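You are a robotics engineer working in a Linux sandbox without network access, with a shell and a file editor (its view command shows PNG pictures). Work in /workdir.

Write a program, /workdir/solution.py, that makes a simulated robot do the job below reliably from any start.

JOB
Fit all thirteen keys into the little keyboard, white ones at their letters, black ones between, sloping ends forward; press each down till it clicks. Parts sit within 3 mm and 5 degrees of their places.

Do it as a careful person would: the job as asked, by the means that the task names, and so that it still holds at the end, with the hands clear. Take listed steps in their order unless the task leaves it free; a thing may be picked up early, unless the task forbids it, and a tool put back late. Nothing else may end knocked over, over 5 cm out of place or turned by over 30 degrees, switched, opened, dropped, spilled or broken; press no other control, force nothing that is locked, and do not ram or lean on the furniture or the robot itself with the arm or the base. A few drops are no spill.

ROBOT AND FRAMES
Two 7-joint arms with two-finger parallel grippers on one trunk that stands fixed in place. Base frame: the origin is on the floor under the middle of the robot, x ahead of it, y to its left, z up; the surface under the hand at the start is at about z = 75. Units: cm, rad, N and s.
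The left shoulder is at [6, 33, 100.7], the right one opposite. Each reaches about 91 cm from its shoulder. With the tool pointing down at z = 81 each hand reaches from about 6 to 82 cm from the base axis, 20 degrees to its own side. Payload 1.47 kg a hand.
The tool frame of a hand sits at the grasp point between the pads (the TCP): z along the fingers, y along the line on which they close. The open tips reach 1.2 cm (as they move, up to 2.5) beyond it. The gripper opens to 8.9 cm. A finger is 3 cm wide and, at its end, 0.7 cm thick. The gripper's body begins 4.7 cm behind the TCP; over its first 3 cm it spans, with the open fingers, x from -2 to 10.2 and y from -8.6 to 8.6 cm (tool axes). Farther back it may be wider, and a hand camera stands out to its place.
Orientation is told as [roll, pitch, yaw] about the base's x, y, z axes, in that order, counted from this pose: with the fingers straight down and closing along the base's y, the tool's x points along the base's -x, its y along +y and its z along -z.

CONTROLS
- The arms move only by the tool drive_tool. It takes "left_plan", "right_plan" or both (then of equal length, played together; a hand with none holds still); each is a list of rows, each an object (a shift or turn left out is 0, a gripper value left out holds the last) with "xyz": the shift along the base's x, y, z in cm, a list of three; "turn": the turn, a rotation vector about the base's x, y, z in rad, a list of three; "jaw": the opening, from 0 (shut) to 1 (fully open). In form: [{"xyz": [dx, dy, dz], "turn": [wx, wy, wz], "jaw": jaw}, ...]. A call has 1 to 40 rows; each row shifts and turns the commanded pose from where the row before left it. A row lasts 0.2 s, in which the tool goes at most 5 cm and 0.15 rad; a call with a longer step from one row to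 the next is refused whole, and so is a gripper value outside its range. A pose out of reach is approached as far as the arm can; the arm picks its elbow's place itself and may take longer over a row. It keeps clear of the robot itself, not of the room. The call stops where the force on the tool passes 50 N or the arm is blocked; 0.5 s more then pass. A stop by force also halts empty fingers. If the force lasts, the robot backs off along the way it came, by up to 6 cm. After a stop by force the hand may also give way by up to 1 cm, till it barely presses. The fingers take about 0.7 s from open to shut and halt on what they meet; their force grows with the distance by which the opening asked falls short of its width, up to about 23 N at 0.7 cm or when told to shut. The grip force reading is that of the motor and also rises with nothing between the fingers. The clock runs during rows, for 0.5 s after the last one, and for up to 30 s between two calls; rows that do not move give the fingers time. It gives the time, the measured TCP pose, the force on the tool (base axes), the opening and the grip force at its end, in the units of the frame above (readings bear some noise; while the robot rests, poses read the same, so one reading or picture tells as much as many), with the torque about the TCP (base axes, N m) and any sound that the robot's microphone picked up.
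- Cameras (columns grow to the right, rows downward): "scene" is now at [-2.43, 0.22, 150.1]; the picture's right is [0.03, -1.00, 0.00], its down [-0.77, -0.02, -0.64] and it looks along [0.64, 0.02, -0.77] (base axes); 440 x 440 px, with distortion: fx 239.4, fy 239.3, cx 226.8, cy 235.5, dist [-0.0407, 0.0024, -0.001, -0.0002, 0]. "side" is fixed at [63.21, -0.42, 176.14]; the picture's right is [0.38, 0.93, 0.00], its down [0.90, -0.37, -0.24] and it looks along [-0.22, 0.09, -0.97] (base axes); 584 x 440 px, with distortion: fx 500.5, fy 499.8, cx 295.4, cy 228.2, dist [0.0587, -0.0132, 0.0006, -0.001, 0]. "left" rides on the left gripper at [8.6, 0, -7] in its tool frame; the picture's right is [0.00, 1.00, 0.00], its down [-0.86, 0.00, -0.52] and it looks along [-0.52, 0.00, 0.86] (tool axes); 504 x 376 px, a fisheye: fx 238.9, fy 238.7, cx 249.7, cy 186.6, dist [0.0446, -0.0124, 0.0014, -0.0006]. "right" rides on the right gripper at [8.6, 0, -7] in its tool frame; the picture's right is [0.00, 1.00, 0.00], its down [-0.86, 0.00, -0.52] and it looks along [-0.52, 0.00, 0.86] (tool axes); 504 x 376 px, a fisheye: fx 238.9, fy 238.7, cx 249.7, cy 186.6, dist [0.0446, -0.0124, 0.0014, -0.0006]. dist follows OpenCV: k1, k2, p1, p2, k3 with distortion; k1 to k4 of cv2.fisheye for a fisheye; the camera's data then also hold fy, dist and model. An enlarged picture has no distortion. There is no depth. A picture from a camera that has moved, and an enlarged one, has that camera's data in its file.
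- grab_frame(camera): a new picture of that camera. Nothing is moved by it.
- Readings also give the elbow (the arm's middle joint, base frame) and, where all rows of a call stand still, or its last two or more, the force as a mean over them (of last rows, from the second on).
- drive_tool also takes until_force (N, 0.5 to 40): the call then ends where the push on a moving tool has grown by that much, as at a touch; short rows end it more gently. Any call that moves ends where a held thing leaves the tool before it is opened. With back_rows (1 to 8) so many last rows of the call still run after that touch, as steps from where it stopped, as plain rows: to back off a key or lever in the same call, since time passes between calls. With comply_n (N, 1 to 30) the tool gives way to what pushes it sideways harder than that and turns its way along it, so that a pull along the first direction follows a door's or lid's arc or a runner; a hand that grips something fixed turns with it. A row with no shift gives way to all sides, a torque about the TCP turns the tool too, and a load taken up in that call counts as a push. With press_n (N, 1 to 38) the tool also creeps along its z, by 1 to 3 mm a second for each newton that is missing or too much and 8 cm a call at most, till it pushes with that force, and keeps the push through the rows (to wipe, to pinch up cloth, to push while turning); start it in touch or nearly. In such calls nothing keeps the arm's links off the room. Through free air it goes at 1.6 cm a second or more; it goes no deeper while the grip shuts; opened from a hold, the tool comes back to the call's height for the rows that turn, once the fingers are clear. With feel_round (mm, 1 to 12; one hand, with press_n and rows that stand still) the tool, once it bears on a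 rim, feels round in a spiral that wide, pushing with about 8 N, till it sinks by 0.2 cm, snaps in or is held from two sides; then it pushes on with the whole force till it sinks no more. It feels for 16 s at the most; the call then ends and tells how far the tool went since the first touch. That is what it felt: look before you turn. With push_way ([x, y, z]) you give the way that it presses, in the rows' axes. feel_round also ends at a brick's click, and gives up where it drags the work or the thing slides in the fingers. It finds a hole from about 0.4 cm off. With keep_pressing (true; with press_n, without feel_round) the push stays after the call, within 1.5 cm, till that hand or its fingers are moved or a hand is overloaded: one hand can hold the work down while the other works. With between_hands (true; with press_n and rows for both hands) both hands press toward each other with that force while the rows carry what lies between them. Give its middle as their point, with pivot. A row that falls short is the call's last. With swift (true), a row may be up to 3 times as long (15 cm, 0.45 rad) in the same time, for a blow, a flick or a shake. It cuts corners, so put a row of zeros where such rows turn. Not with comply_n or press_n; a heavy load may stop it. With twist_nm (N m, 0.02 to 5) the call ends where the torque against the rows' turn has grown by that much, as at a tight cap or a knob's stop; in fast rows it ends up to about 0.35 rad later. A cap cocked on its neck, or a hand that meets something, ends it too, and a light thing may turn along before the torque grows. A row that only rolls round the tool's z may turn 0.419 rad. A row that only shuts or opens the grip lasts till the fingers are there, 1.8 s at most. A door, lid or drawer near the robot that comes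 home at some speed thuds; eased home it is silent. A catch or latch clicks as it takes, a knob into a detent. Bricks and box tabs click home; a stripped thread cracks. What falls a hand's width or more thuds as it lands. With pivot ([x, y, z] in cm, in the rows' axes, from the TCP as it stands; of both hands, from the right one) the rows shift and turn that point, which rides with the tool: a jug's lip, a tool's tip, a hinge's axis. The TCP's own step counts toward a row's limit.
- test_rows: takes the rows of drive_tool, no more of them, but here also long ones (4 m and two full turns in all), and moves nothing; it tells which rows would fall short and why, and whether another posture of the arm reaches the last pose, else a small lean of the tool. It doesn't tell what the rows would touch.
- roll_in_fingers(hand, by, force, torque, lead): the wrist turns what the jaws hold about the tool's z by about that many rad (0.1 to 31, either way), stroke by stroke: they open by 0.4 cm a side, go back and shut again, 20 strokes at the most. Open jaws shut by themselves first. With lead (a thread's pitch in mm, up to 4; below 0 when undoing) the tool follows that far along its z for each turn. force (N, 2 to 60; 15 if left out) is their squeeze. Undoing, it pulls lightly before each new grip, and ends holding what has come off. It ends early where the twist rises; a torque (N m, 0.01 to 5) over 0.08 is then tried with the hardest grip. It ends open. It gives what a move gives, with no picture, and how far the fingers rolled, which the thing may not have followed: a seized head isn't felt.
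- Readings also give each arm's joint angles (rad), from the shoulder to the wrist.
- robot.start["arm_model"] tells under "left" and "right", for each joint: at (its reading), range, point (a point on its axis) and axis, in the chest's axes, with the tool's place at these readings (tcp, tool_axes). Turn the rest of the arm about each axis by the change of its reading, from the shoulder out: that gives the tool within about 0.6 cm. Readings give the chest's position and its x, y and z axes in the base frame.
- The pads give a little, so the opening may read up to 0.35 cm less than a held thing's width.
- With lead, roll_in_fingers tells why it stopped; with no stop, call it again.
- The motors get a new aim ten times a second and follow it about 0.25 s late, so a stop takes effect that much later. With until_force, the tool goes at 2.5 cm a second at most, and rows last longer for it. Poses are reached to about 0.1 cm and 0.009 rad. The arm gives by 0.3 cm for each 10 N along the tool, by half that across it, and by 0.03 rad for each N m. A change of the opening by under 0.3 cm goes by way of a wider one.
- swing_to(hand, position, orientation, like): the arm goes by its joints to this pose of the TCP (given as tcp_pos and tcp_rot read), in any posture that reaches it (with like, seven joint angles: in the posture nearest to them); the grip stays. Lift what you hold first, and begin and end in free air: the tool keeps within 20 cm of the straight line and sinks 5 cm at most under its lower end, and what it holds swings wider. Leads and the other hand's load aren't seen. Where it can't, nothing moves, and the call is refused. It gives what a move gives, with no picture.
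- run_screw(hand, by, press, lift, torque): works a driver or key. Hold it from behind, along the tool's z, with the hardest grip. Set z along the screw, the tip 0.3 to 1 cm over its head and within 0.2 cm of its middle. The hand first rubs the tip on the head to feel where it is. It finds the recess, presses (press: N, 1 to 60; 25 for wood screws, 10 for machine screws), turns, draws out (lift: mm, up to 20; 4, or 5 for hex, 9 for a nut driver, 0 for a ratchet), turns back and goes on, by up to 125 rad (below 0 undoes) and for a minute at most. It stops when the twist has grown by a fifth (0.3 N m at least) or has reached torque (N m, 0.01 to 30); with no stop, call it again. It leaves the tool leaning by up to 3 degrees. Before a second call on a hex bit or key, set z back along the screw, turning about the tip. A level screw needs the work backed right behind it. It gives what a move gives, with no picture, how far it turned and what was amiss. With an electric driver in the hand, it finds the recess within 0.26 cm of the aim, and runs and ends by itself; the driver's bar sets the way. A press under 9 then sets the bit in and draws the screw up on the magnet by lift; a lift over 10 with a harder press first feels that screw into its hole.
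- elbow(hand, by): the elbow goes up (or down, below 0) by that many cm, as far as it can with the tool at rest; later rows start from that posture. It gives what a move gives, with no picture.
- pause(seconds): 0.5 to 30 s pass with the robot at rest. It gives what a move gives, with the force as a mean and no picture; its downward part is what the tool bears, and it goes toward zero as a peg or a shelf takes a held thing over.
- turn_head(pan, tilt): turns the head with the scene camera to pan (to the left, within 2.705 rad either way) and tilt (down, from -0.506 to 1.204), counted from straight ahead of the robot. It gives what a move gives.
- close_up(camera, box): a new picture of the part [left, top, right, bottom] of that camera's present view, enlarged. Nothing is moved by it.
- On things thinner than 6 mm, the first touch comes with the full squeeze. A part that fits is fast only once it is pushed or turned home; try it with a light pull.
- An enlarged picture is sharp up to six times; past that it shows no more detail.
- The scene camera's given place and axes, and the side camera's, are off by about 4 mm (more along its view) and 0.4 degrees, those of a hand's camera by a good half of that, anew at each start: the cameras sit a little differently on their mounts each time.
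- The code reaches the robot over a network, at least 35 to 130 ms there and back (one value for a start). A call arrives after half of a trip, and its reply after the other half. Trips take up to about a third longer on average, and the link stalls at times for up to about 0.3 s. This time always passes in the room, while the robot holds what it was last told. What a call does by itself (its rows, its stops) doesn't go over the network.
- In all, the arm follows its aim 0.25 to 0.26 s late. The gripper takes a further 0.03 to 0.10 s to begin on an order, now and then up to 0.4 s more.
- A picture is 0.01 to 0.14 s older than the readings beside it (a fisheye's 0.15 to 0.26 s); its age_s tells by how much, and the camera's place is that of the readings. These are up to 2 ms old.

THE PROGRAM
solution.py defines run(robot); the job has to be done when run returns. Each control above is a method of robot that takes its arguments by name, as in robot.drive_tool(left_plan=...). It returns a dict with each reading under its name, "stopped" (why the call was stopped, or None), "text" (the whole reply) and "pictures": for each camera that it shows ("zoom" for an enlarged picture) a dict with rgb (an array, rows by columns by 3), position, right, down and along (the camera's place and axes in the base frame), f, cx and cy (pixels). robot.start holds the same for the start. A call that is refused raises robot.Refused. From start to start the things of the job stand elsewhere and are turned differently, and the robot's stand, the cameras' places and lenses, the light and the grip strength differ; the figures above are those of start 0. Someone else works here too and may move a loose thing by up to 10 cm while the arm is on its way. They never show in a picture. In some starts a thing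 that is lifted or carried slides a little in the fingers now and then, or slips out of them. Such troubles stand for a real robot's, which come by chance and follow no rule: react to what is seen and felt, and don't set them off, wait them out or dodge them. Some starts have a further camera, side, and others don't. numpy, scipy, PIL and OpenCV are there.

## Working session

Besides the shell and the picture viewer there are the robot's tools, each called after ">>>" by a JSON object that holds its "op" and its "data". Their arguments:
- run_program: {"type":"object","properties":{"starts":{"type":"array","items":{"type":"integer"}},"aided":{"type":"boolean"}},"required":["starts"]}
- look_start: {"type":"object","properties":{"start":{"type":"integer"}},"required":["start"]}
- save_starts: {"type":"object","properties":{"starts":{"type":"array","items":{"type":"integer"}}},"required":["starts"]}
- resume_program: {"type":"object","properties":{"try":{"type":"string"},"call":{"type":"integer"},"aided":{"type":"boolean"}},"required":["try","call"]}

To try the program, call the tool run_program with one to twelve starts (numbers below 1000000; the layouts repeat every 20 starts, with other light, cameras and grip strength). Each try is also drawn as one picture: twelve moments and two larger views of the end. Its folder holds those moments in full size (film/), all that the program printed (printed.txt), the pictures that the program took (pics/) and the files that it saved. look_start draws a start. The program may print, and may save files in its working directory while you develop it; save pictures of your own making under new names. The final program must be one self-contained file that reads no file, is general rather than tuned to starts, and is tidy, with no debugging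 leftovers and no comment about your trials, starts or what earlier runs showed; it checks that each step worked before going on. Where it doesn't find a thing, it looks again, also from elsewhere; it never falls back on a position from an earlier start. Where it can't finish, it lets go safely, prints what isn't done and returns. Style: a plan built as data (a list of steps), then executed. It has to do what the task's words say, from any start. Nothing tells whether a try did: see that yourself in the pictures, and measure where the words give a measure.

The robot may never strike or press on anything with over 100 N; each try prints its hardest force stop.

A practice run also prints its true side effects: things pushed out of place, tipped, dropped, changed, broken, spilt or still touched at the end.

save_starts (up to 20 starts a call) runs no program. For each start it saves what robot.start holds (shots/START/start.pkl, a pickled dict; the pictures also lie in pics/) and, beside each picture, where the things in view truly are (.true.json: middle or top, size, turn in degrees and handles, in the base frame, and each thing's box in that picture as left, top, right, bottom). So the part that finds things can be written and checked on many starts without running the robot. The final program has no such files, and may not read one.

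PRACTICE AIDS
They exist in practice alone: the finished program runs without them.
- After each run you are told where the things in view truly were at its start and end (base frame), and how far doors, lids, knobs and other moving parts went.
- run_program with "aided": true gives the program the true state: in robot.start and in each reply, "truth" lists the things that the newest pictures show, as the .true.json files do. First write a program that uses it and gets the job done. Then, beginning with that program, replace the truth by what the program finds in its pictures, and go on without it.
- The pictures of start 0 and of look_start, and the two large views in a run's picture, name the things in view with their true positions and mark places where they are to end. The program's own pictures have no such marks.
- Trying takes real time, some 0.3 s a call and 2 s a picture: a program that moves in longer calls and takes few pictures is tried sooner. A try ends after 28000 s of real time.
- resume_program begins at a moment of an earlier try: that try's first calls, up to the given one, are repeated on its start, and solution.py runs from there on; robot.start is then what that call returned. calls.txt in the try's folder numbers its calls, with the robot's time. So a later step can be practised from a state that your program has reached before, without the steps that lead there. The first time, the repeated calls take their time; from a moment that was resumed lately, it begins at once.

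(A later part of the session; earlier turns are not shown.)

```bash
cd /workdir/dev; cat p1_model.py p4_hand.py
```

```text
"""Fit the thirteen keys into the little keyboard and press each one down till it clicks.

The hand cameras find the keyboard and the keys by matching models of them to the pictures. Each
key is gripped from above, measured again in the fingers together with the keyboard, lowered onto
its two pegs, let go and pressed home with the shut fingertips. Units: cm, rad, N.
"""
import contextlib
import functools
import itertools

import cv2
import numpy as np
from scipy import ndimage
from scipy.optimize import linear_sum_assignment
from scipy.spatial.transform import Rotation


# ------------------------------------------------------------------------------------------ poses

def pose(shift=(0, 0, 0), turn=(0, 0, 0)):
    """A 4 x 4 pose from a shift and a rotation vector."""
    matrix = np.eye(4)
    matrix[:3, :3] = cv2.Rodrigues(np.array(turn, float))[0]
    matrix[:3, 3] = shift
    return matrix


def level(x, y, z, yaw):
    return pose((x, y, z), (0, 0, yaw))


def lifted(matrix, height):
    return pose((0, 0, height)) @ matrix


def carry(matrix, points):
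    return np.asarray(points, float) @ matrix[:3, :3].T + matrix[:3, 3]


def inverse(matrix):
    return np.linalg.inv(matrix)


def turn_between(start, end):
    return Rotation.from_matrix(end[:3, :3] @ start[:3, :3].T).as_rotvec()


def unit(vectors):
    return vectors / np.linalg.norm(vectors, axis=-1, keepdims=True)


def wrapped(angle):
    return (angle + np.pi) % (2 * np.pi) - np.pi


# ----------------------------------------------------------------------------------------- models
# Keyboard axes: x from its middle to the player's right, y backward from the front of the white
# keys, z up from the board. A key's axes are alike, from the front of its base, in line with its
# rear socket.

IVORY, EBONY, INK = (205, 198, 180), (28, 26, 26), (70, 68, 68)
CASE, FELT, CIRCUIT, CONTACT = (58, 57, 57), (112, 52, 54), (58, 104, 70), (135, 133, 133)
BOARD, GRIPPER = (80, 98, 122), (60, 58, 52)

PITCH = 2.35
NOTES = ['C', 'C#', 'D', 'D#', 'E', 'F', 'F#', 'G', 'G#', 'A', 'A#', 'B', 'high C']
WHITES = [note for note in NOTES if '#' not in note]
BLACKS = [note for note in NOTES if '#' in note]
LANES = np.array([3 / 5] * 5 + [4 / 7] * 7 + [1]) * PITCH
LANE_WIDTH = dict(zip(NOTES, LANES))
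LANE_X = dict(zip(NOTES, np.cumsum(LANES) - LANES / 2 - 4 * PITCH))
HEAD_X = {note: (i - 3.5) * PITCH for i, note in enumerate(WHITES)}
SEAT_Z, PEG_TOP, CHEEK_TOP, WHITE_TOP, HOUSING_TOP = 2.1, 3.2, 3.2, 3.9, 4.1
CASE_OUTLINE = (-11.2, 11.2, -2.0, 19.0)
KEY_LETTER_Y, KEY_LETTER_SIZE = 1.215, 1.07

# Outlines of the printed letters in hundredths of a cm; further outlines are holes.
LETTERS = {
    'C': [[-21, 52, -36, 44, -46, 33, -50, 24, -53, 7, -50, -22, -39, -39, -22, -50, -9, -53, 12, -53,
           28, -48, 43, -35, 48, -23, 29, -16, 23, -25, 11, -34, -10, -34, -21, -25, -27, -15, -29, 0,
           -26, 19, -15, 33, -2, 37, 13, 35, 24, 26, 27, 20, 48, 27, 41, 39, 25, 51, -3, 54]],
    'D': [[-51, 54, -51, -54, 6, -53, 29, -43, 43, -26, 48, -11, 47, 18, 36, 38, 19, 50, 2, 54],
          [-26, 36, -1, 36, 15, 27, 23, 10, 23, -8, 16, -24, 2, -35, -26, -36]],
    'E': [[-46, 53, -46, -53, 43, -53, 43, -37, -22, -37, -22, -8, 36, -8, 36, 10, -22, 10, -22, 37,
           40, 37, 40, 53]],
    'F': [[40, 53, -40, 53, -40, -53, -17, -53, -17, -14, 38, -14, 38, 3, -17, 3, -17, 36, 40, 36]],
    'G': [[-14, 53, -35, 45, -51, 26, -55, 8, -55, -8, -51, -26, -34, -46, -15, -53, 8, -54, 35, -46,
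           50, -35, 50, 3, 2, 3, 2, -14, 28, -14, 28, -27, 14, -35, 3, -37, -12, -35, -21, -29, -28, -19,
           -31, -8, -31, 9, -27, 22, -16, 33, -9, 36, 7, 36, 16, 32, 26, 21, 47, 28, 36, 43, 24, 50, 4, 54]],
    'A': [[-15, 53, -55, -53, -31, -53, -21, -27, 18, -27, 27, -53, 51, -53, 12, 53],
          [-2, 33, 13, -10, -17, -10]],
    'B': [[-47, 52, -47, -53, 17, -54, 39, -46, 49, -31, 49, -18, 41, -5, 27, 1, 42, 17, 42, 34, 37, 43,
           28, 49, 17, 52],
          [-24, -8, 14, -8, 23, -14, 26, -25, 20, -34, 13, -37, -24, -37],
          [-24, 36, 13, 35, 19, 27, 19, 18, 8, 10, -24, 10]],
}


class Shape:
    """Convex blocks and flat marks, with points along the edges that a camera can measure."""

    def __init__(self):
        self.planes = np.zeros((0, 10, 4))   # per block: outward normals and offsets of its faces
        self.colours = np.zeros((0, 3))      # per block
        self.blocks = []                     # the corners of each block
        self.corners = np.zeros((0, 3))      # those of all
        self.edges = np.zeros((0, 4, 3))     # point, tangent, normals of the near and far face
        self.owners = np.zeros(0, int)       # the block of each edge point, -1 on a mark
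        self.signs = np.zeros(0)             # 1 where the inner side is the lighter, else -1
        self.patches = []                    # outlines and colours as seen from above

    def add_block(self, rings, colour, traced=None):
        """Stack rectangles (left, right, front, back, z). Edges to measure: 'all', 'top' or none."""
        corners = np.array([[(x0, y0, z), (x1, y0, z), (x1, y1, z), (x0, y1, z)]
                            for x0, x1, y0, y1, z in rings], float).reshape(-1, 3)
        top = len(corners) - 4
        faces = [(top, top + 1, top + 2, top + 3), (3, 2, 1, 0)]
        faces += [(k + i, k + (i + 1) % 4, k + 4 + (i + 1) % 4, k + 4 + i)
                  for k in range(0, top, 4) for i in range(4)]
        quads = corners[np.array(faces)]
        normals = unit(np.cross(quads[:, 2] - quads[:, 0], quads[:, 3] - quads[:, 1]))
        planes = np.c_[normals, (normals * quads[:, 0]).sum(1)]
        sides = {(face[i - 1], face[i]): k for k, face in enumerate(faces) for i in range(4)}
        for (a, b), k in sides.items():
            if traced == 'all' or (traced == 'top' and k == 0):
                self.trace(corners[a], corners[b], normals[k], normals[sides[b, a]], len(self.planes), colour)
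        self.planes = np.r_[self.planes, [np.resize(planes, (10, 4))]]
        self.colours = np.r_[self.colours, [colour]]
        self.blocks.append(corners)
        self.corners = np.r_[self.corners, corners]
        self.patches.append(([np.c_[corners[:4, :2], corners[top:, 2]]], colour))

    def add_box(self, x0, x1, y0, y1, z0, z1, colour, traced=None):
        self.add_block([(x0, x1, y0, y1, z0), (x0, x1, y0, y1, z1)], colour, traced)

    def add_mark(self, outlines, centre, colour):
        """A flat mark that faces up; its outlines run with the mark on their left."""
        outlines = [np.c_[outline, np.zeros(len(outline))] + centre for outline in outlines]
        for outline in outlines:
            for start, end in zip(outline, np.roll(outline, -1, axis=0)):
                self.trace(start, end, (0, 0, 1), (0, 0, -1), -1, colour)
        self.patches.append((outlines, colour))

    def add_letter(self, letter, centre, size, colour):
        self.add_mark([np.reshape(outline, (-1, 2)) * size / 100 for outline in LETTERS[letter]], centre, colour)

    def trace(self, start, end, near, far, owner, colour):
        length = np.linalg.norm(end - start)
        count = int(length / 0.17) if length < 2.5 else int(length / 0.25)
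        shares = (np.arange(count) + 0.75) / (count + 0.5)
        points = [(start + (end - start) * share, (end - start) / length, near, far) for share in shares]
        self.edges = np.r_[self.edges, np.reshape(points, (-1, 4, 3))]
        self.owners = np.r_[self.owners, [owner] * count].astype(int)
        self.signs = np.r_[self.signs, [1 if min(colour) > 100 else -1] * count]

    def depths(self, origin, rays):
        """How far each ray runs to each block; infinite where it misses."""
        normals = self.planes[..., :3].reshape(-1, 3).astype(np.float32)
        slopes = normals @ rays.T.astype(np.float32)
        gaps = (self.planes[..., 3].ravel() - normals @ origin).astype(np.float32)
        steps = (gaps[:, None] / np.where(slopes == 0, 1e-9, slopes)).reshape(len(self.planes), 10, len(rays))
        entering = slopes.reshape(steps.shape) < 0
        enter = np.where(entering, steps, -np.inf).max(1)
        leave = np.where(entering, np.inf, steps).min(1)
        return np.where((enter < leave) & (leave > 0), enter, np.inf).T

    def plan_view(self, bounds, step, ground):
        """A picture from above, x to the right and y downward."""
        x0, x1, y0, y1 = bounds
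        size = (round((x1 - x0) / step), round((y1 - y0) / step))
        picture = np.full((size[1] * 4, size[0] * 4, 3), ground, np.uint8)
        for outlines, colour in sorted(self.patches, key=lambda patch: patch[0][0][0, 2]):
            cv2.fillPoly(picture, [np.round((outline[:, :2] - (x0, y0)) * 4 / step - 0.5).astype(np.int32)
                                   for outline in outlines], colour)
        return cv2.resize(picture, size, interpolation=cv2.INTER_AREA).astype(np.float32)


def add_key(shape, note, origin=(0, 0, 0), traced='all'):
    x, y, z = origin
    if note in BLACKS:
        shape.add_block([(x - 0.62, x + 0.62, y, y + 9.05, z), (x - 0.62, x + 0.62, y, y + 9.05, z + 1.7),
                         (x - 0.515, x + 0.515, y + 0.5, y + 9.05, z + 2.9)], EBONY, traced)
    else:
        head, half = x + HEAD_X[note] - LANE_X[note], LANE_WIDTH[note] / 2 - 0.05
        shape.add_box(head - 1.125, head + 1.125, y, y + 4.8, z, z + 1.8, IVORY, traced)
        shape.add_box(x - half, x + half, y + 4.7, y + 14, z, z + 1.8, IVORY, traced)
        shape.add_letter(note[-1], (head, y + KEY_LETTER_Y, z + 1.81), KEY_LETTER_SIZE, INK)
    return shape


def seat(note):
    """Where a key belongs, in the keyboard's axes."""
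    return pose((LANE_X[note], 4.975 if note in BLACKS else 0, SEAT_Z))


def keyboard_shape(seated):
    shape = Shape()
    left, right, front, back = CASE_OUTLINE
    shape.add_box(left, right, front, back, 0, 1.8, CASE)
    shape.add_box(left, -9.5, -0.1, 14.2, 1.8, CHEEK_TOP, CASE)
    shape.add_box(9.5, right, -0.1, 14.2, 1.8, CHEEK_TOP, CASE)
    shape.add_box(left, right, 14.2, back, 1.8, HOUSING_TOP, CASE)
    shape.add_box(-9.4, 9.4, 1.3, 2.7, 1.8, SEAT_Z, FELT)
    shape.add_box(-9.4, 9.4, 7.8, 11.0, 1.8, 1.9, CIRCUIT)
    circle = 0.45 * np.array([(np.cos(a), np.sin(a)) for a in np.arange(12) * np.pi / 6])
    for note in WHITES:
        shape.add_letter(note[-1], (HEAD_X[note], -0.93, 1.83), 1.0, IVORY)
    for note in NOTES:
        if note in seated:
            add_key(shape, note, seat(note)[:3, 3], 'top' if note in WHITES else None)
            continue
        shape.patches.append(([np.c_[circle + (LANE_X[note], 9.4), np.full(12, 2.0)]], CONTACT))
        for x, y in ((HEAD_X[note], 2.0) if note in WHITES else (LANE_X[note], 6.2), (LANE_X[note], 12.8)):
            shank = (x - 0.3, x + 0.3, y - 0.4, y + 0.4)
            shape.add_block([(*shank, SEAT_Z), (*shank, PEG_TOP - 0.24),
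                             (x - 0.18, x + 0.18, y - 0.28, y + 0.28, PEG_TOP)], IVORY, 'all')
    return shape


TIP, FINGER_WIDTH, FINGER_THICKNESS, FULL_OPENING = 2.45, 3.0, 0.7, 8.9


def gripper_shape(opening):
    """What the gripper hides from its own camera, in the tool's axes."""
    shape = Shape()
    for side in (1, -1):
        shape.add_box(-1.6, 1.6, *sorted(side * (opening / 2 + np.array([0.06, 0.9]))), -1, TIP + 0.1, GRIPPER)
        shape.add_box(-1.9, 1.9, *sorted(side * (opening / 2 + np.array([0.06, 2.4]))), -2.5, 0.2, GRIPPER)
        shape.add_box(-1.9, 1.9, *sorted(side * (opening / 2 + np.array([0.06, 7.0]))), -6, -2.0, GRIPPER)
    shape.add_box(-2, 2.6, -7, 7, -9, -4.2, GRIPPER)
    return shape


KEY_SHAPES = {note: add_key(Shape(), note) for note in NOTES}
ROLLS = [pose(turn=(0, -k * np.pi / 2, 0)) for k in range(4)]   # they bring each long face up, the top first


def face_up(placed):
    return int(np.argmax([(placed @ inverse(roll))[2, 2] for roll in ROLLS]))


def resting(note, face):
    """How a key lies with one face up: its pose in a level frame on the board under its middle."""
    corners = carry(ROLLS[face], KEY_SHAPES[note].corners)
    step = corners[8:, 2].min() - corners[:8, 2].min() if note in WHITES else 0
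    rest = pose(turn=(-np.arctan(step / 9.2), 0, 0)) @ ROLLS[face]
    corners = carry(rest, KEY_SHAPES[note].corners)
    return pose((*-(corners.min(0) + corners.max(0))[:2] / 2, -corners[:, 2].min())) @ rest


def middle_of(shape):
    return (shape.corners.min(0) + shape.corners.max(0)) / 2


def length_of(note):
    return KEY_SHAPES[note].corners[:, 1].max()


def centre_of(note, placed):
    return carry(placed, middle_of(KEY_SHAPES[note]))


def bar_of(note, placed, floor):
    """A level frame on the board under a key's middle, with y along the key."""
    return level(*centre_of(note, placed)[:2], floor, np.arctan2(-placed[0, 1], placed[1, 1]))


# ------------------------------------------------------------------------------------------ hands

class Trouble(Exception):
    """A step did not work out."""


HANGING = np.diag([-1.0, 1.0, -1.0, 1.0])        # the tool at roll, pitch and yaw zero
ALONG_KEY = level(0, 0, 0, np.pi / 2) @ HANGING  # the tool in a key's axes, camera over its front
EASY_REACH, MAX_REACH = 61.8, 63.3               # from the shoulder to the wrist
SIGHT = 0.22                                     # from the tool's z to the middle of the camera's free field
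STILL = {'xyz': [0, 0, 0]}


def heading(tool):
    return np.arctan2(-tool[1, 0], -tool[0, 0])


def fingertips(along, height, pitch=0.0):
    """The tool's pose in a key's axes, with the lowest corner of the fingers at a height."""
    return pose((0, along, height + FINGER_WIDTH / 2 * abs(np.sin(pitch))), (pitch, 0, 0)) @ pose((0, 0, TIP)) @ ALONG_KEY


class Grip:
    """A way to hold a key from over one face: so far along it, with the tips so deep below that face.

    The tool leans along the key by `pitch`; its camera is toward the key's front unless `backward`.
    """

    def __init__(self, note, face, along, depth, pitch=0.0, backward=False):
        blocks = KEY_SHAPES[note].blocks
        corners = carry(ROLLS[face], blocks[0] if along < 6.3 else blocks[-1])
        (left, _, _), (right, _, top) = corners.min(0), corners.max(0)
        self.note, self.face, self.along, self.depth, self.pitch = note, face, along, depth, pitch
        self.width = right - left
        self.tool = (inverse(ROLLS[face]) @ pose(((left + right) / 2, 0, 0)) @ fingertips(along, top - depth, pitch)
                     @ level(0, 0, 0, np.pi * backward))


class Hand:
    def __init__(self, robot, name):
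        self.robot, self.name = robot, name
        self.side = 1 if name == 'left' else -1
        self.shoulder = np.array([6, 33 * self.side, 100.7])
        self.read(robot.start)
        self.aim = self.tool                     # where the commands so far should have led
        self.first_view = View(robot.start['pictures'][name])
        self.camera = inverse(self.tool) @ self.first_view.given
        self.mount = np.eye(4)
        self.grip = None                         # on the key in the fingers
        self.hold = self.first_hold = None       # that key's pose in the tool's axes, now and when gripped
        self.lost = None                         # the last key that slipped out, and its pose just then
        self.clicked = False

    def read(self, reply):
        turn = Rotation.from_euler('xyz', reply[self.name + '_tcp_rot']).as_rotvec()
        self.tool = pose(reply[self.name + '_tcp_pos'], turn) @ HANGING
        self.opening = reply[self.name + '_gripper_width']
        self.joints = np.array(reply[self.name + '_joint angles'])
        self.clock = reply['time']

    def reach(self, tool):
        """How far the wrist, which stands off the tool's axis, must be from the shoulder."""
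        x, y, z = carry(inverse(tool), self.shoulder)
        return np.hypot(np.hypot(x, y) - 7.6, z + 24.7)

    def bearing(self, point):
        return np.arctan2(point[1] - self.shoulder[1], point[0] - self.shoulder[0])

    def spin_to(self, target):
        """The turn about the vertical that leads to a pose and keeps the last joint within its range."""
        def twist(tool):
            return self.side * (heading(tool) - self.bearing(tool[:2, 3]))

        now = self.joints[6] + 2.9 + wrapped(twist(self.aim) - self.joints[6] - 2.9)
        options = [wrapped(twist(target)) + turns for turns in (0, 2 * np.pi)]
        then = min((option for option in options if -0.3 <= option <= 6.05), key=lambda option: abs(option - now))
        return self.side * (then - now) + self.bearing(target[:2, 3]) - self.bearing(self.aim[:2, 3])

    def drive(self, rows, **options):
        """Play rows; tells whether they ran to their end."""
        for first in range(0, len(rows), 40):
            reply = self.robot.drive_tool(**{self.name + '_plan': rows[first:first + 40]}, **options)
            self.read(reply)
            self.clicked |= any(line.startswith('heard') and ('snap' in line or 'click' in line)
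                                for line in reply['text'].splitlines())
            if reply['stopped']:
                return False
        return True

    def move(self, target, step=4.0, opening=None, spin=None, **options):
        """Go straight to a pose, by at most `step` cm a row; tells whether the tool got there."""
        shift = target[:3, 3] - self.aim[:3, 3]
        if spin is None:
            spin = wrapped(heading(target) - heading(self.aim))
        tilt = turn_between(self.aim, level(0, 0, 0, -spin) @ target)
        count = max(np.linalg.norm(shift) / step, (abs(spin) + np.linalg.norm(tilt)) / 0.14, 1)
        eased = count > 2 and step > 1
        paces = np.r_[0.5, np.ones(int(count)), 0.5, 0.2] if eased else np.ones(int(np.ceil(count)))
        shares = np.r_[0, np.cumsum(paces)] / paces.sum()
        poses = [level(0, 0, 0, spin * share) @ pose(turn=tilt * share) for share in shares]
        rows = [{'xyz': (shift * share).tolist(), 'turn': turn_between(before, after).tolist()}
                for share, before, after in zip(np.diff(shares), poses, poses[1:])]
        if opening is not None:
            rows[0]['jaw'] = opening / FULL_OPENING
        finished = self.drive(rows + [STILL], **options)
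        miss, twist = self.tool[:3, 3] - target[:3, 3], turn_between(target, self.tool)
        arrived = finished and np.linalg.norm(miss) < 0.5 and np.linalg.norm(twist) < 0.04
        self.aim = self.tool
        if arrived:
            self.aim = pose(turn=0.4 * twist) @ target
            self.aim[:3, 3] = target[:3, 3] + 0.4 * miss
        if self.grip and self.opening < 0.6:
            self.lost, self.grip = (self.grip.note, self.tool @ self.hold), None
            raise Trouble('the key slipped out of the fingers')
        return arrived

    def feel_to(self, target, step, force):
        """Go to a pose unless something is in the way; a touch counts when it is felt twice."""
        return any(self.move(target, step, until_force=force) for _ in range(2))

    def settle(self, target, tolerance=0.07):
        """Go to a pose nearby and correct what the readings show to be left."""
        for _ in range(3):
            self.move(target, 1.0)
            if (np.abs(self.tool[:3, 3] - target[:3, 3]) < (tolerance, tolerance, 0.12)).all() \
                    and abs(turn_between(self.tool, target)[2]) < 0.007:
                break

    def unwind(self, height):
        """Swing the arm into its plain posture, with the tool at easy reach and at a height."""
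        bearing = self.bearing(self.tool[:2, 3])
        self.move(lifted(self.aim, max(height - self.aim[2, 3], 0)))
        spot = self.shoulder[:2] + 47 * np.array([np.cos(bearing), np.sin(bearing)])
        twist = float(np.clip(self.joints[6] + 2.9, 0.8, 5.0))
        target = level(*spot, height, bearing + self.side * twist) @ HANGING
        self.move(target)
        self.read(self.robot.swing_to(hand=self.name, position=target[:3, 3].tolist(), orientation=[0, 0, heading(target)],
                                      like=[-self.side * bearing, 0, 0, 2.0, 0, 1.1, twist - 2.9]))
        self.aim = self.tool

    def set_fingers(self, opening):
        self.drive([{'jaw': opening / FULL_OPENING}, STILL])

    def close_on(self, grip, placed):
        """Shut the fingers on a key at a pose; they open again if it is not what they meet."""
        opening = self.opening
        self.set_fingers(0)
        if abs(self.opening - grip.width) > 0.35:
            self.set_fingers(opening)
            raise Trouble('the fingers did not close on the key')
        offset = carry(inverse(placed @ grip.tool), self.tool[:3, 3]) * (1, 0, 1)
        self.grip, self.hold = grip, inverse(grip.tool @ pose(offset))
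        self.first_hold = self.hold

    def let_go(self, play):
        self.grip = None
        self.set_fingers(self.opening + 2 * play)

    def look(self, points=None):
        """A picture from the hand's camera, enlarged on the given points if there are any."""
        if points is None:
            picture = self.robot.grab_frame(camera=self.name)['pictures'][self.name]
        else:
            pixels = self.first_view.project(points, self.tool @ self.camera @ self.mount)
            size = np.array(self.first_view.rgb.shape[1::-1])
            low = np.clip(pixels.min(0) - 16, 0, size - 60)
            high = np.clip(pixels.max(0) + 16, low + 60, size)
            box = [int(value) for value in (*low, *high)]
            picture = self.robot.close_up(camera=self.name, box=box)['pictures']['zoom']
        return View(picture, self.mount, [(gripper_shape(self.opening), self.tool)])

    def viewpoint(self, point, distance, yaw, roll=0.0, pitch=0.0):
        """The tool's pose from which the camera sees a point in the middle of its free field."""
        tool = level(0, 0, 0, yaw) @ pose(turn=(roll, pitch, 0)) @ HANGING
        sight = self.camera[:3, 3] + distance * np.array([-np.sin(SIGHT), 0, np.cos(SIGHT)])
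        return pose(point - tool[:3, :3] @ sight) @ tool
```

```bash
cd /workdir/dev; sed -n 1,335p p5_job.py
```

```text
# -------------------------------------------------------------------------------------------- job

ATTEMPTS = 8                                     # at each step of the plan
PATIENCE = 4000                                  # no new search begins after so many seconds
SURFACE = 75.5                                   # the rough height of the work surface
BOARD_THICKNESS = 0.8
THINNEST = 1.24                                  # the height of a black key on its side
CARRY_Z = 5.7                                    # above the board: clear of all keys and the keyboard
PEG_FIELD = [(x, y, 2.5) for x in (-9.3, 9.3) for y in (-1.6, 13.4)]
BAR_FIELD = [(x, y, z) for x in (-2.5, 2.5) for y in (-9, 9) for z in (0, 2.5)]


def end_grips(note, face, backward):
    """Grips near either end of a key; each leaves room for the other hand at the other end."""
    depth, inset = (1.5 if face % 2 == 0 else 0.95, 1.5) if note in BLACKS else (0.95, 2.0)
    return [Grip(note, face, along, depth, 0.0, backward) for along in (inset, length_of(note) - inset)]


def any_grips(note, face):
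    """Shallow grips all along a key, from its middle outward."""
    places = sorted(np.arange(0.5, length_of(note), 1.0), key=lambda along: abs(along - length_of(note) / 2))
    return [Grip(note, face, along, 0.8) for along in places]


class Job:
    def __init__(self, robot):
        self.robot = robot
        self.hands = {name: Hand(robot, name) for name in ('left', 'right')}
        self.keyboard = None                     # its pose
        self.board = np.zeros((0, 1, 2), np.float32)    # its outline, as far as it was seen
        self.seated = set()
        self.body = keyboard_shape(self.seated)
        self.loose = {}                          # the poses of the keys that lie about, by note
        self.stale = True                        # whether those need a new survey
        self.views = []                          # those of the last survey, each with its middle
        self.tried = dict.fromkeys(NOTES, 0)     # how often each key was gone for
        self.upset = False                       # whether the last step ended in trouble
        self.goal = None                         # the place of the key that is being gone for
        self.setbacks = []                       # the places where that came to nothing
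        self.phantoms = []                       # those where a key seemed to be, but none was felt

    # ---- getting about

    @property
    def floor(self):
        return SURFACE if self.keyboard is None else self.keyboard[2, 3]

    def other(self, hand):
        return self.hands['right' if hand.name == 'left' else 'left']

    def nearest_hand(self, point):
        return min(self.hands.values(), key=lambda hand: np.linalg.norm(point - hand.shoulder))

    def above(self, tool):
        return lifted(tool, self.floor + CARRY_Z + TIP + 0.3 - tool[2, 3])

    def rise(self, hand):
        """Lift the fingers, and what they hold, clear of everything on the board."""
        lowest = carry(hand.tool, [(0, 0, TIP + 0.8)])[0, 2]
        if hand.grip:
            lowest = carry(hand.tool @ hand.hold, KEY_SHAPES[hand.grip.note].corners)[:, 2].min()
        if lowest < self.floor + CARRY_Z - 0.9:
            hand.move(lifted(hand.aim, self.floor + CARRY_Z - lowest), 1.5)

    def park(self, hand):
        spot = np.array([33, 45 * hand.side, self.floor + 22])
        if np.linalg.norm(hand.tool[:3, 3] - spot) > 5:
            self.rise(hand)
            target = level(*spot, hand.bearing(spot) + 0.6 * hand.side) @ HANGING
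            hand.move(target, 4.8, spin=hand.spin_to(target))

    def travel(self, hand, target, opening=None):
        """Make room, then go to a pose above the board, if need be in a better posture of the arm."""
        if np.linalg.norm(self.other(hand).tool[:2, 3] - target[:2, 3]) < 38:
            self.park(self.other(hand))
        self.rise(hand)
        step = 3.0 if hand.grip else 4.8
        if np.abs(hand.joints[[0, 2]]).max() < 2.9 and hand.move(target, step, opening, hand.spin_to(target)):
            return
        self.park(self.other(hand))
        hand.unwind(self.floor + CARRY_Z + 12)
        if not hand.move(target, step, opening, hand.spin_to(target)):
            raise Trouble('the hand did not get to its place')

    def view_of(self, hand, point, distance, yaw, roll=0.0, pitch=0.0, field=None):
        """Go and look at a point; where that is out of reach, from as near there as the hand gets."""
        target = hand.viewpoint(point, distance, yaw, roll, pitch)
        while hand.reach(target) > EASY_REACH:
            target = pose((*unit(hand.shoulder[:2] - target[:2, 3]), 0)) @ target
        self.travel(hand, target, 0.0)
        return hand.look(field)

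    def overview(self, point, distance=32):
        """A view straight down on a point; the camera turns to the far side where that is hard to reach."""
        hand = self.nearest_hand(point)
        yaw = hand.side * max(hand.side * hand.bearing(point) + 0.3, 0)
        far = hand.reach(hand.viewpoint(point, distance, yaw, pitch=SIGHT)) > EASY_REACH - 2
        return self.view_of(hand, point, distance, np.pi if far else yaw, pitch=SIGHT)

    # ---- the keyboard

    def locate_keyboard(self):
        """Find the keyboard in the first pictures, else from further viewpoints."""
        stations = [np.array([x, y, self.floor]) for x in (48, 62, 34) for y in (-12, 12)]
        first = []
        if self.keyboard is None:
            first = [View(self.robot.start['pictures'][name]) for name in ('scene', 'left', 'right')]
            around, radius = np.array([50, 0, SURFACE]), 32
        else:
            around, radius = carry(self.keyboard, (0, 8.5, 0)), 14
            stations.insert(0, around)
        for view in itertools.chain(first, map(self.overview, stations)):
            score, guess = spot_keyboard(view, self.body, around, radius)
            if score > 0.45 and self.confirm_keyboard(guess):
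                return
        raise Trouble('the keyboard was not found')

    def keyboard_view(self, hand, keyboard, twist, roll=0.0, pitch=0.0):
        centre = carry(keyboard, (0, 6, 2))
        yaw = hand.bearing(centre) + twist * hand.side
        return self.view_of(hand, centre, 20, yaw, roll, pitch, carry(keyboard, PEG_FIELD))

    def confirm_keyboard(self, guess):
        """Measure the keyboard from close by."""
        view = self.keyboard_view(self.nearest_hand(guess[:3, 3]), guess, 0.5, pitch=-0.15)
        _, guess = spot_keyboard(view, self.body, carry(guess, (0, 8.5, 0)), 3)
        doubt = 1.0 if self.keyboard is None else 0.0
        placed, support = refine([view], self.body, guess, (1, 1, doubt, 0, 0, 0.05), (0.6, 0.4, 0.2, 0.1))
        if support > 0.55:
            self.keyboard = placed
        return support > 0.55

    def feel_height(self):
        """Touch a cheek of the keyboard to learn the true height of the board."""
        spots = [self.keyboard @ pose((x, 0, 0)) @ fingertips(7, CHEEK_TOP) for x in (-10.35, 10.35)]
        hand, spot = min(itertools.product(self.hands.values(), spots), key=lambda pair: pair[0].reach(pair[1]))
        self.travel(hand, self.above(spot), 0.0)
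        if hand.move(lifted(spot, -1.2), 0.3, until_force=3) or abs(hand.tool[2, 3] - spot[2, 3]) > 1.0:
            raise Trouble('the keyboard was not felt where it was seen')
        self.keyboard = lifted(self.keyboard, hand.tool[2, 3] - spot[2, 3])

    def calibrate(self, name):
        """Work out from three views of the keyboard how a camera truly sits on its hand."""
        hand = self.hands[name]
        views = [self.keyboard_view(hand, self.keyboard, *stance)
                 for stance in ((2.2, 0, 0), (0.5, -0.35 * hand.side, 0), (0.5, 0, -0.25))]

        def arrange(x, view):
            return view.given @ pose(x[:3], x[3:6]), self.keyboard @ level(*x[6:8], 0, x[8])

        spread = [0.5] * 3 + [0.01] * 3 + [1, 1, 0.02]
        x, support = max((adjust(views, self.body, arrange, spread, np.geomspace(widest, 0.1, 8))
                          for widest in (0.7, 1.2, 2.0, 2.8)), key=lambda fit: fit[1])
        if support < 0.6:
            raise Trouble('the views of the keyboard do not agree')
        hand.mount, self.keyboard = pose(x[:3], x[3:6]), arrange(x, views[0])[1]

    # ---- finding the loose keys

    def scenery(self, without=None):
        return [(self.body, self.keyboard)] + [(KEY_SHAPES[note], placed) for note, placed in self.loose.items()
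                                               if note != without]

    def floor_at(self, bar):
        return self.floor - BOARD_THICKNESS * (depth_inside(self.board, bar[:2, 3]) < 0)

    def setbacks_at(self, bar):
        return sum(np.linalg.norm((bar - place)[:2, 3]) < 2.5 for place in self.setbacks)

    def extend_board(self, view, centre):
        points = [self.board[:, 0], rectangle(self.keyboard, *CASE_OUTLINE), board_points(view, pose(centre))]
        self.board = cv2.convexHull(np.vstack(points).astype(np.float32))

    def locate_board(self):
        centre = carry(self.keyboard, (0, 8.5, 0))
        self.park(self.other(self.nearest_hand(centre)))
        self.extend_board(self.overview(centre), centre)

    def bars_in(self, view, centre, height, known, margin):
        """The unexplained bars at a height round a point, on the board or within a margin of it."""
        return [(clearness, lifted(bar, -height)) for clearness, bar in spot_bars(view, lifted(pose(centre), height), 28, known)
                if depth_inside(self.board, bar[:2, 3]) > -margin]

    def sight_keys(self, centre, notes, margin, found):
        """Look closer at each bar round a point; returns `found` with the keys among them added."""
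        def likeliest(fits):
            note, (score, placed) = next(iter(fits.items()))
            return score, KEY_SHAPES[note], placed

        view, case = self.overview(centre), rectangle(self.keyboard, *CASE_OUTLINE)
        tried = [case] + [rectangle(bar, -1.5, 1.5, -5, 5) for bar in self.phantoms]
        self.extend_board(view, centre)
        self.views.append((view, centre))
        while True:
            known = [(self.body, self.keyboard)] + [fit[1:] for fit in map(likeliest, found) if fit[0] > SURE_SCORE]
            bar = next((bar for _, bar in self.bars_in(view, centre, 1.7, known, margin)
                        if all(depth_inside(area, bar[:2, 3]) < 0 for area in tried)), None)
            if bar is None:
                break
            tried.append(rectangle(bar, -1.5, 1.5, -5, 5))
            fits = identify([self.nearest_hand(centre).look(carry(bar, BAR_FIELD))], notes, bar, known)
            found = found + [fits] * bool(fits)
        kept, areas = [], [case]
        for fits in sorted(found, key=lambda fits: -likeliest(fits)[0]):
            _, shape, placed = likeliest(fits)
            blocks = [footprint(block, placed) for block in shape.blocks]
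            if sum(overlap(block, area) for block in blocks for area in areas) < 1.2:
                kept.append(fits)
                areas += blocks
        return kept

    def survey(self):
        """Find and name the loose keys; tells whether that is settled, or a stray one was moved instead."""
        notes = [note for note in NOTES if note not in self.seated]
        rounds = [(0, [(0.53, 0.25), (0.53, 0.75)]), (3, [(0.7, 0.9), (0.7, 0.5), (0.7, 0.1)]),
                  (12, [(0.2, 0.1), (0.2, 0.5), (0.2, 0.9)])]
        found, self.views = [], []
        for margin, stations in rounds:
            if max(hand.clock for hand in self.hands.values()) > PATIENCE:
                raise Trouble('the search has taken too long')
            for station in stations:
                low, high = self.board.min(0)[0], self.board.max(0)[0]
                found = self.sight_keys(np.r_[low + (high - low) * station, self.floor], notes, margin, found)
            merits = np.array([[self.merit(note, *fits[note]) if note in fits else 0 for note in notes] for fits in found])
            pairs = zip(*linear_sum_assignment(merits.reshape(-1, len(notes)), maximize=True))
            self.loose = {notes[j]: found[i][notes[j]][1] for i, j in pairs if merits[i, j] > 0}
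            if len(self.loose) == len(notes):
                for hand in self.hands.values():
                    hand.lost = None
                break
            if self.salvage([note for note in notes if note not in self.loose], thorough=margin > 0):
                return False
        return True

    def take_stock(self):
        """Survey the board, and again each time that a key had to be moved for it."""
        for _ in range(5):
            if self.survey():
                break
        self.stale = False

    def merit(self, note, score, placed):
        """A key's score; black keys are all alike, so the way to their seat settles which goes where."""
        return score - 2e-5 * self.way_to_seat(note, placed) ** 2 * (note in BLACKS)

    def way_to_seat(self, note, placed):
        return np.linalg.norm(centre_of(note, placed) - centre_of(note, self.keyboard @ seat(note)))

    def inspect(self, hand, note, pitch):
        """Look at a loose key from close by; tells whether it is that key and lies as it was thought to."""
        placed = self.loose[note]
        bar, face = bar_of(note, placed, self.floor), face_up(placed)
        field = carry(bar, np.multiply(BAR_FIELD, (1, 0.7 if note in BLACKS else 1, 1)))
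        if face and note in WHITES:
            over = lifted(self.above(bar @ ALONG_KEY), 4)
            stances = [(over @ pose((0, aside, 0)), 0.0) for aside in (-11, 11)]
        else:
            grip = self.seat_grips(note, pitch)[0]
            stances = [(self.above(bar @ resting(note, 0) @ grip.tool), grip.width + 2.2)]
        views = []
        for target, opening in stances:
            self.travel(hand, target, opening)
            views.append(hand.look(field))
        rivals = [other for other in NOTES if other not in self.seated and (other == note or not face)]
        fits = identify(views, rivals, bar, self.scenery(note))
        seen = next(iter(fits), None)
        if note in fits and (note in BLACKS or face_up(fits[seen][1])):
            seen = note
        if seen is None or (seen in WHITES) != (note in WHITES):
            raise Trouble('the key is not where it was')
        self.loose[note] = self.loose.get(seen)
        self.loose[seen] = fits[seen][1]
        if self.loose[note] is None:
            del self.loose[note]
        return (seen == note and np.linalg.norm(turn_between(placed, self.loose[note])) < 0.3
                and np.linalg.norm(centre_of(note, self.loose[note]) - centre_of(note, placed)) < 1.5)

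    # ---- handling the loose keys

    def seat_grips(self, note, pitch):
        """The grips with which a key can be set in, the best first; shallow where a finger meets a neighbour."""
        if note in BLACKS:
            return [Grip(note, 0, along, 1.75, pitch) for along in (4.5, 3.5, 5.5)]
        index = NOTES.index(note)
        depths = (0.62,) if set(NOTES[max(index - 1, 0):index + 2]) & self.seated else (1.15, 0.62)
        return [Grip(note, 0, along, depth, pitch) for depth in depths for along in (8.3, 9.5, 10.7, 7.0)]

    def choose_hand(self, note):
        """The hand that reaches the key and, if any does, its seat, with the least lean that this takes."""
        def cost(option):
            hand, pitch = option
            near, far = (hand.reach(self.above(placed @ self.seat_grips(note, pitch)[0].tool))
                         for placed in (upright, self.keyboard @ seat(note)))
            return near > MAX_REACH, far > MAX_REACH, max(near, far * (far <= MAX_REACH), EASY_REACH) + 4 * abs(pitch), near

        upright = bar_of(note, self.loose[note], self.floor) @ resting(note, 0)
        if face_up(self.loose[note]):
            return self.nearest_hand(upright[:3, 3]), 0.0
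        return min(itertools.product(self.hands.values(), (0, 0.12, -0.12, 0.25, -0.25)), key=cost)

    def pick(self, hand, grips):
        """Take a key with the first grip that has room for the fingers; tells whether any has."""
        note = grips[0].note
        placed = self.loose[note]
        for grip, play in itertools.product(grips, (0.6, 0.3, 0.15)):
            target, opening = placed @ grip.tool, grip.width + 2 * play
            if hand.reach(self.above(target)) <= MAX_REACH \
                    and room_below(gripper_shape(opening), target, self.scenery(note), self.floor) > 0:
                break
        else:
            return False
        if np.linalg.norm((self.above(target) - hand.tool)[:3]) > 2:
            self.travel(hand, self.above(target), opening)
        hand.move(lifted(target, self.floor + 3.6 + TIP - target[2, 3]), 1.0, opening)
        if hand.feel_to(target, 0.4, 6):
            if abs(hand.tool[2, 3] - target[2, 3]) > 0.08:
                hand.move(target, 0.4)
        elif hand.tool[2, 3] - target[2, 3] > grip.depth - 0.6:
            raise Trouble('the fingers met something on the way down')
        hand.close_on(grip, placed)
        del self.loose[note]
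        self.goal = None
        return True

    def free_spot(self, hand, shared):
        """The nearest place on the board with room for the held key; in reach of both hands if `shared`."""
        note, grip = hand.grip.note, hand.grip
        low, high = self.board.min(0)[0], self.board.max(0)[0]
        obstacles = [footprint(shape.corners, placed) for shape, placed in self.scenery()]
        rest, half = resting(note, grip.face), length_of(note) / 2
        bars = [level(x, y, self.floor, yaw) for yaw in np.arange(4) * np.pi / 2
                for x in np.arange(low[0], high[0], 1.5) for y in np.arange(low[1], high[1], 1.5)]
        bars.sort(key=lambda bar: np.linalg.norm((bar @ rest @ grip.tool - hand.tool)[:2, 3])
```

```bash
cd /workdir/dev; sed -n 336,670p p5_job.py
```

```text
                  + 5 * abs(wrapped(heading(bar @ rest @ grip.tool) - heading(hand.tool))))
        for hands in [[hand, self.other(hand)]] * shared + [[hand]]:
            for bar in bars:
                if all(user.reach(self.above(bar @ rest @ grip.tool)) < EASY_REACH for user in hands) \
                        and min(depth_inside(self.board, corner) for corner in rectangle(bar, -1.5, 1.5, -half, half)) > 1 \
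                        and not any(overlap(rectangle(bar, -4, 4, -half - 1, half + 1), area) for area in obstacles):
                    return bar @ rest
        raise Trouble('there is no free place on the board')

    def set_down(self, hand, shared=False):
        """Lay the held key on a free part of the board."""
        note, spot = hand.grip.note, self.free_spot(hand, shared)
        target = spot @ inverse(hand.hold)
        self.travel(hand, lifted(target, CARRY_Z))
        hand.move(lifted(target, 1.5), 1.5, until_force=3)
        hand.move(lifted(target, self.floor + TIP - target[2, 3]), 0.2, until_force=2.5)
        hand.let_go(0.5)
        self.loose[note], self.setbacks, self.phantoms = spot, [], []

    def turn_over(self, giver, note, face):
        """Roll a key by a quarter turn, to a face, by passing it to the other hand; tells whether it could be taken."""
        taker, lying = self.other(giver), face_up(self.loose[note])
        stance = pose(turn=(-giver.side * np.pi / 4, 0, 0)) @ level(0, 0, 0, np.pi) @ HANGING
        backward = (stance @ inverse(end_grips(note, lying, False)[0].tool) @ end_grips(note, face, False)[0].tool)[2, 2] > 0
        if not self.pick(giver, end_grips(note, lying, backward)):
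            return False
        grip = max(end_grips(note, face, backward), key=lambda grip: abs(grip.along - giver.grip.along))
        key, point = stance @ giver.hold, centre_of(note, self.free_spot(giver, True)) + (0, 0, 9)
        key = pose(point - centre_of(note, key)) @ key
        self.park(taker)
        self.travel(giver, key @ inverse(giver.hold))
        target = key @ grip.tool
        if not (taker.move(target @ pose((0, 0, -12)), 4.8, grip.width + 1.6, taker.spin_to(target))
                and taker.move(target @ pose((0, 0, -4)), 2.0)
                and taker.feel_to(target, 0.4, 5)):
            taker.move(taker.aim @ pose((0, 0, -12)), 2.0)
            raise Trouble('the other hand did not get to the key')
        try:
            taker.close_on(grip, key)
            giver.let_go(0.8)
        finally:
            empty = giver if taker.grip else taker
            empty.move(empty.aim @ pose((0, 0, -12)), 2.0)
            self.park(empty)
        self.set_down(taker)
        return True

    def shove(self, hand, bar, length, top, things):
        """Push a key lengthwise, with the flat of the shut fingers, till one end lies in the open.

        Tells whether there was room for that. `top` is the height of the key's top.
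        """
        def tips(way, along, aside):
            return way @ pose((aside, along, 0)) @ level(0, 0, 0, np.pi / 2) @ fingertips(0, top - self.floor - 0.75)

        def cost(option):
            way, distance = option
            end = way @ pose((0, length / 2 + distance - 1.5, 0))
            track = rectangle(way, -0.3, 0.3, length / 2, length / 2 + distance)
            return (height_under(track, things, floor) > top - 1, depth_inside(self.board, end[:2, 3]) < -1,
                    room_below(gripper_shape(4.5), end @ fingertips(0, 0.3), things, floor) < 0, distance)

        floor, begin = self.floor_at(bar), -length / 2 - 2.4
        for way, distance in sorted(itertools.product((bar, bar @ level(0, 0, 0, np.pi)), np.arange(3, 15, 1.5)), key=cost):
            stations = np.linspace(begin, distance - length / 2, 6)
            for aside in (0, 0.5, -0.5, 1, -1, 1.5, -1.5):
                path = [tips(way, along, aside) for along in stations]
                if all(hand.reach(self.above(tool)) <= MAX_REACH and room_below(gripper_shape(0), tool, things, floor) > 0
                       for tool in path):
                    flip = min((level(0, 0, 0, yaw) for yaw in (0, np.pi)), key=lambda flip: abs(hand.spin_to(path[0] @ flip)))
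                    self.travel(hand, lifted(path[0] @ flip, 5.5), 0.0)
                    if hand.feel_to(path[0] @ flip, 0.4, 3):
                        hand.feel_to(path[-1] @ flip, 0.4, 3.5)
                    hand.move(pose(-0.5 * way[:3, 1]) @ hand.aim, 1.0)
                    self.stale = True
                    return True
        return False

    def touch(self, hand, bar):
        """Feel with the shut fingertips for something at a bar that stands above the known things."""
        tips = min((bar @ level(0, 0, 0, yaw) @ fingertips(0, 8.5) for yaw in (0, np.pi)), key=lambda tips: abs(hand.spin_to(tips)))
        self.travel(hand, tips, 0.0)
        room = room_below(gripper_shape(0), tips, self.scenery(), self.floor_at(bar))
        hand.move(lifted(tips, min(4.5 - room, 0)), 0.4, until_force=2.5)
        return not hand.feel_to(lifted(tips, 0.3 - room), 0.15, 2)

    def grab(self, hand):
        """Grip what the fingertips have just touched; tells whether something like a key came up with them."""
        touched = hand.tool
        for opening in (4.8, 4.0, 3.2, 2.2):
            depth = min(room_below(gripper_shape(opening), touched, self.scenery(), self.floor_at(touched)), 1.0)
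            if depth > 0.45:
                break
        else:
            return False
        hand.move(lifted(touched, 1.0), 1.0)
        hand.set_fingers(opening)
        hand.feel_to(lifted(touched, -depth), 0.2, 3)
        if hand.tool[2, 3] < touched[2, 3] - 0.35:
            hand.set_fingers(0)
            if 0.8 < hand.opening < 3.3 and hand.move(lifted(hand.aim, 1.2), 0.2, until_force=5) and hand.opening > 0.8:
                hand.grip = Grip(WHITES[-1], 0, 7, 1.0)
                hand.hold = inverse(hand.tool) @ lifted(hand.tool @ inverse(hand.grip.tool), self.floor + 2.0 + TIP - hand.tool[2, 3])
                return True
            hand.let_go(0.4)
        return False

    def retrieve(self, bar, length):
        """Take a key at a bar by feel and lay it down, else shove it; tells whether anything was moved."""
        hand, tops = self.nearest_hand(bar[:3, 3]), []
        self.setbacks.append(bar)
        for along in (0, 2.5, -2.5):
            if self.touch(hand, bar @ pose((0, along, 0))):
                tops.append(hand.tool[2, 3] - TIP)
                if self.grab(hand):
                    self.set_down(hand)
                    return True
        if tops:
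            return self.shove(hand, bar, length, min(tops), self.scenery())
        self.setbacks += [bar] * 2
        top = self.floor_at(bar) + THINNEST
        out_of_touch = (height_under(rectangle(bar, -0.3, 0.3, -2, 2), self.scenery(), top) == top
                        and room_below(gripper_shape(0), bar @ fingertips(0, top - self.floor), self.scenery(), -np.inf) < 0.5)
        return out_of_touch and self.shove(hand, bar, length, top, self.scenery())

    def stray_bars(self, thorough):
        """Places where a key may lie on or against something: unexplained bars, then round where one fell."""
        bars = [bar for view, centre in self.views for bar in self.bars_in(view, centre, 3, self.scenery(), 2 + 2 * thorough)]
        tried = []
        for clearness, bar in sorted(bars, key=lambda bar: -bar[0]):
            if clearness < (0.35 if thorough else 0.45) or len(tried) == 4:
                break
            if any(depth_inside(area, bar[:2, 3]) > 0 for area in tried):
                continue
            tried.append(rectangle(bar, -2, 2, -6, 6))
            for _ in range(2):
                point = lifted(bar, 3)[:3, 3]
                near = [lifted(seen, -3) for _, seen in spot_bars(self.overview(point, 22), pose(point), 12, self.scenery())
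                        if depth_inside(tried[-1], seen[:2, 3]) > -1]
                if not near or np.linalg.norm((bar - near[0])[:2, 3]) < 2:
                    break
                bar = near[0]
            yield from near[:1]

    def salvage(self, missing, thorough):
        """Move a key that cannot be made out to the open board; tells whether one was."""
        fallen = [bar_of(*hand.lost, self.floor) @ pose((aside, 0, 0)) for hand in self.hands.values() if hand.lost
                  for aside in (0, 2.6, -2.6, 5.2, -5.2)]
        return any(self.retrieve(bar, max(map(length_of, missing)))
                   for bar in itertools.chain(self.stray_bars(thorough), fallen * thorough) if self.setbacks_at(bar) < 3)

    def fetch(self, note):
        """Get a key into a hand that can set it in; first stand it upright, in the open and within reach."""
        doubts = 0
        for _ in range(16):
            if self.stale or note not in self.loose:
                self.take_stock()
            if note not in self.loose:
                raise Trouble('the key was not found')
            self.goal = bar_of(note, self.loose[note], self.floor)
            if self.setbacks_at(self.goal):
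                del self.loose[note]
                if not self.retrieve(self.goal, length_of(note)):
                    self.phantoms.append(self.goal)
                self.stale = True
                continue
            hand, pitch = self.choose_hand(note)
            if not self.inspect(hand, note, pitch) and (doubts < 2 or note not in self.loose):
                doubts += 1
                continue
            doubts, placed = 0, self.loose[note]
            face = face_up(placed)
            if face and self.turn_over(hand, note, 1 if face == 2 else 0):
                continue
            if not face and self.pick(hand, self.seat_grips(note, pitch)):
                if hand.reach(self.over_seat(hand, CARRY_Z)) <= MAX_REACH:
                    return hand
                self.set_down(hand, shared=True)
            elif self.pick(hand, any_grips(note, face)):
                self.set_down(hand)
            elif not self.shove(hand, bar_of(note, placed, self.floor), length_of(note),
                                carry(placed, KEY_SHAPES[note].blocks[-1])[:, 2].max(), self.scenery(note)):
                raise Trouble('there is no room for the fingers beside the key')
        raise Trouble('no hand gets the key to its seat')

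    # ---- fitting

    def measure_both(self, hand):
        """Measure the keyboard and the held key in the same pictures."""
        shape, key = KEY_SHAPES[hand.grip.note], hand.tool @ hand.hold
        views = [hand.look(), hand.look(carry(key, shape.corners + 1.2 * np.sign(shape.corners - middle_of(shape))))]
        keyboard, support = refine(views, self.body, self.keyboard, (0.5, 0.5, 0.03, 0, 0, 0.03),
                                   (0.5, 0.25, 0.12, 0.08), [(shape, key)])
        if support < 0.55:
            raise Trouble('the keyboard is not where it was')
        self.keyboard = keyboard
        if hand.grip.note in WHITES:
            spread, reaches = (0.05, 0.4, 0.2, 0.04, 0.005, 0.008), (0.5, 0.25, 0.12, 0.08)
        else:
            key = match_creases(views[1], hand.tool @ hand.first_hold)
            spread, reaches = (0.05, 0, 0, 0, 0.01, 0.006), (0.25, 0.12, 0.08)
        key, support = refine(views, shape, key, spread, reaches, [(self.body, keyboard)])
        if support > 0.5:
            hand.hold = inverse(hand.tool) @ key

    def over_seat(self, hand, height, shift=(0, 0)):
        """The tool's pose that holds the key's base at a height over its seat."""
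        return self.keyboard @ pose((*shift, height - SEAT_Z)) @ seat(hand.grip.note) @ inverse(hand.hold)

    def key_height(self, hand):
        return carry(inverse(self.keyboard) @ hand.tool @ hand.hold, middle_of(KEY_SHAPES[hand.grip.note]) * (1, 1, 0))[2]

    def bring_over_pegs(self, hand, shift):
        """Measure, and hold the key just over its pegs or its slot; tells whether it got there untouched."""
        note = hand.grip.note
        self.travel(hand, self.over_seat(hand, *((CARRY_Z,) if note in WHITES else (CARRY_Z + 0.5, (0, -1.3)))))
        self.measure_both(hand)
        if note in BLACKS:
            hand.move(self.over_seat(hand, HOUSING_TOP + 0.6, shift), 1.0)
            hand.settle(self.over_seat(hand, HOUSING_TOP + 0.15, shift))
            return True
        index = WHITES.index(note)
        left, right = (bool(self.seated & set(side)) for side in (WHITES[:index][-1:], WHITES[index + 1:][:1]))
        clear = (shift[0] + 0.2 * (left - right), shift[1] - 0.1)
        hand.move(self.over_seat(hand, HOUSING_TOP + 0.5, clear), 1.0)
        if left and right:
            hand.settle(self.over_seat(hand, HOUSING_TOP + 0.15, clear))
        if not hand.feel_to(self.over_seat(hand, PEG_TOP + 0.3, clear), 0.25, 3.5):
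            return False
        hand.settle(self.over_seat(hand, PEG_TOP + 0.2, shift))
        return True

    def insert(self, hand):
        """Lower the held key onto its pegs; where it meets an edge, measure again and try a little aside."""
        goal, deep_enough = (2.75, 3.0) if hand.grip.note in WHITES else (2.6, 3.35)
        for shift in ((0, 0), (0, 0), (0, 0.18), (0, -0.18), (0.1, 0), (-0.1, 0), (0, 0.35), (0, -0.35)):
            for _ in range(3 * self.bring_over_pegs(hand, shift)):
                before = self.key_height(hand)
                hand.move(self.over_seat(hand, goal, shift), 0.15, until_force=4)
                if self.key_height(hand) < deep_enough:
                    return
                if self.key_height(hand) > before - 0.1:
                    break
        raise Trouble('the key does not go onto its pegs')

    def press(self, hand, note, pitch):
        """Press a key that stands on its pegs down with the shut fingertips, till it clicks and is level."""
        top, middle, span = (2.9, 4.525, 2.5) if note in BLACKS else (1.8, 7.4, 3.0)
        for along, force in ((0, 12), (0, 18), (span, 15), (-span, 15), (0, 22)):
            touch = self.keyboard @ seat(note) @ fingertips(middle + along, top, pitch)
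            hand.move(lifted(hand.aim, touch[2, 3] + 1.6 - hand.aim[2, 3]), 1.0)
            hand.move(lifted(touch, 1.5), 1.0, 0.0)
            hand.move(lifted(touch, -2.2), 0.25, until_force=force)
            if abs(hand.tool[2, 3] - touch[2, 3]) < 0.25 and (hand.clicked or force == 22):
                self.seated.add(note)
                self.body = keyboard_shape(self.seated)
                return
        raise Trouble('the key did not click')

    def fit_next(self, notes):
        """Fit the one of these keys that lies nearest, so that none is carried over another."""
        def order(note):
            way = -depth_inside(case, centre_of(note, self.loose[note])) if note in self.loose else np.inf
            return self.tried[note] // 2, way

        if self.stale:
            self.take_stock()
        case = rectangle(self.keyboard, *CASE_OUTLINE)
        note = min((note for note in notes if note not in self.seated), key=order)
        self.tried[note] += 1
        hand = self.fetch(note)
        hand.clicked, pitch = False, hand.grip.pitch
        self.insert(hand)
        hand.let_go(0.3)
        self.press(hand, note, pitch)
        self.setbacks, self.phantoms = [], []

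    # ---- steps and trouble

    def recover(self):
        """After trouble: put down what is held and look afresh."""
        self.stale = True
        for hand in self.hands.values():
            if hand.grip:
                self.set_down(hand)
        if self.goal is not None:
            self.setbacks.append(self.goal)
            self.goal = None
        if self.keyboard is not None:
            self.locate_keyboard()
        self.upset = False

    def attempt(self, action, *arguments):
        """Do a step of the plan, again after trouble; tells whether it worked."""
        for _ in range(ATTEMPTS):
            try:
                if self.upset:
                    self.recover()
                action(self, *arguments)
                return True
            except (Trouble, self.robot.Refused) as trouble:
                print(f'{action.__name__}: {trouble}')
                self.upset = True
        return False

    def withdraw(self):
        """Leave the hands empty and clear of the work."""
        for hand in self.hands.values():
            with contextlib.suppress(Trouble, self.robot.Refused):
                if hand.grip:
                    self.set_down(hand)
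            with contextlib.suppress(Trouble, self.robot.Refused):
                if hand.grip:
                    hand.move(lifted(hand.aim, self.floor - hand.aim[2, 3]), 0.3, until_force=2.5)
                    hand.let_go(0.5)
                self.park(hand)


PLAN = [(Job.locate_keyboard,), (Job.feel_height,), (Job.calibrate, 'right'), (Job.calibrate, 'left'),
        (Job.locate_board,), (Job.take_stock,), *[(Job.fit_next, WHITES)] * len(WHITES), *[(Job.fit_next, BLACKS)] * len(BLACKS)]


def run(robot):
    job = Job(robot)
    for step in PLAN:
        if not job.attempt(*step):
            break
    job.withdraw()
    missing = [note for note in NOTES if note not in job.seated]
    print('Not fitted: ' + ', '.join(missing) if missing else 'All thirteen keys are in and have clicked.')
```

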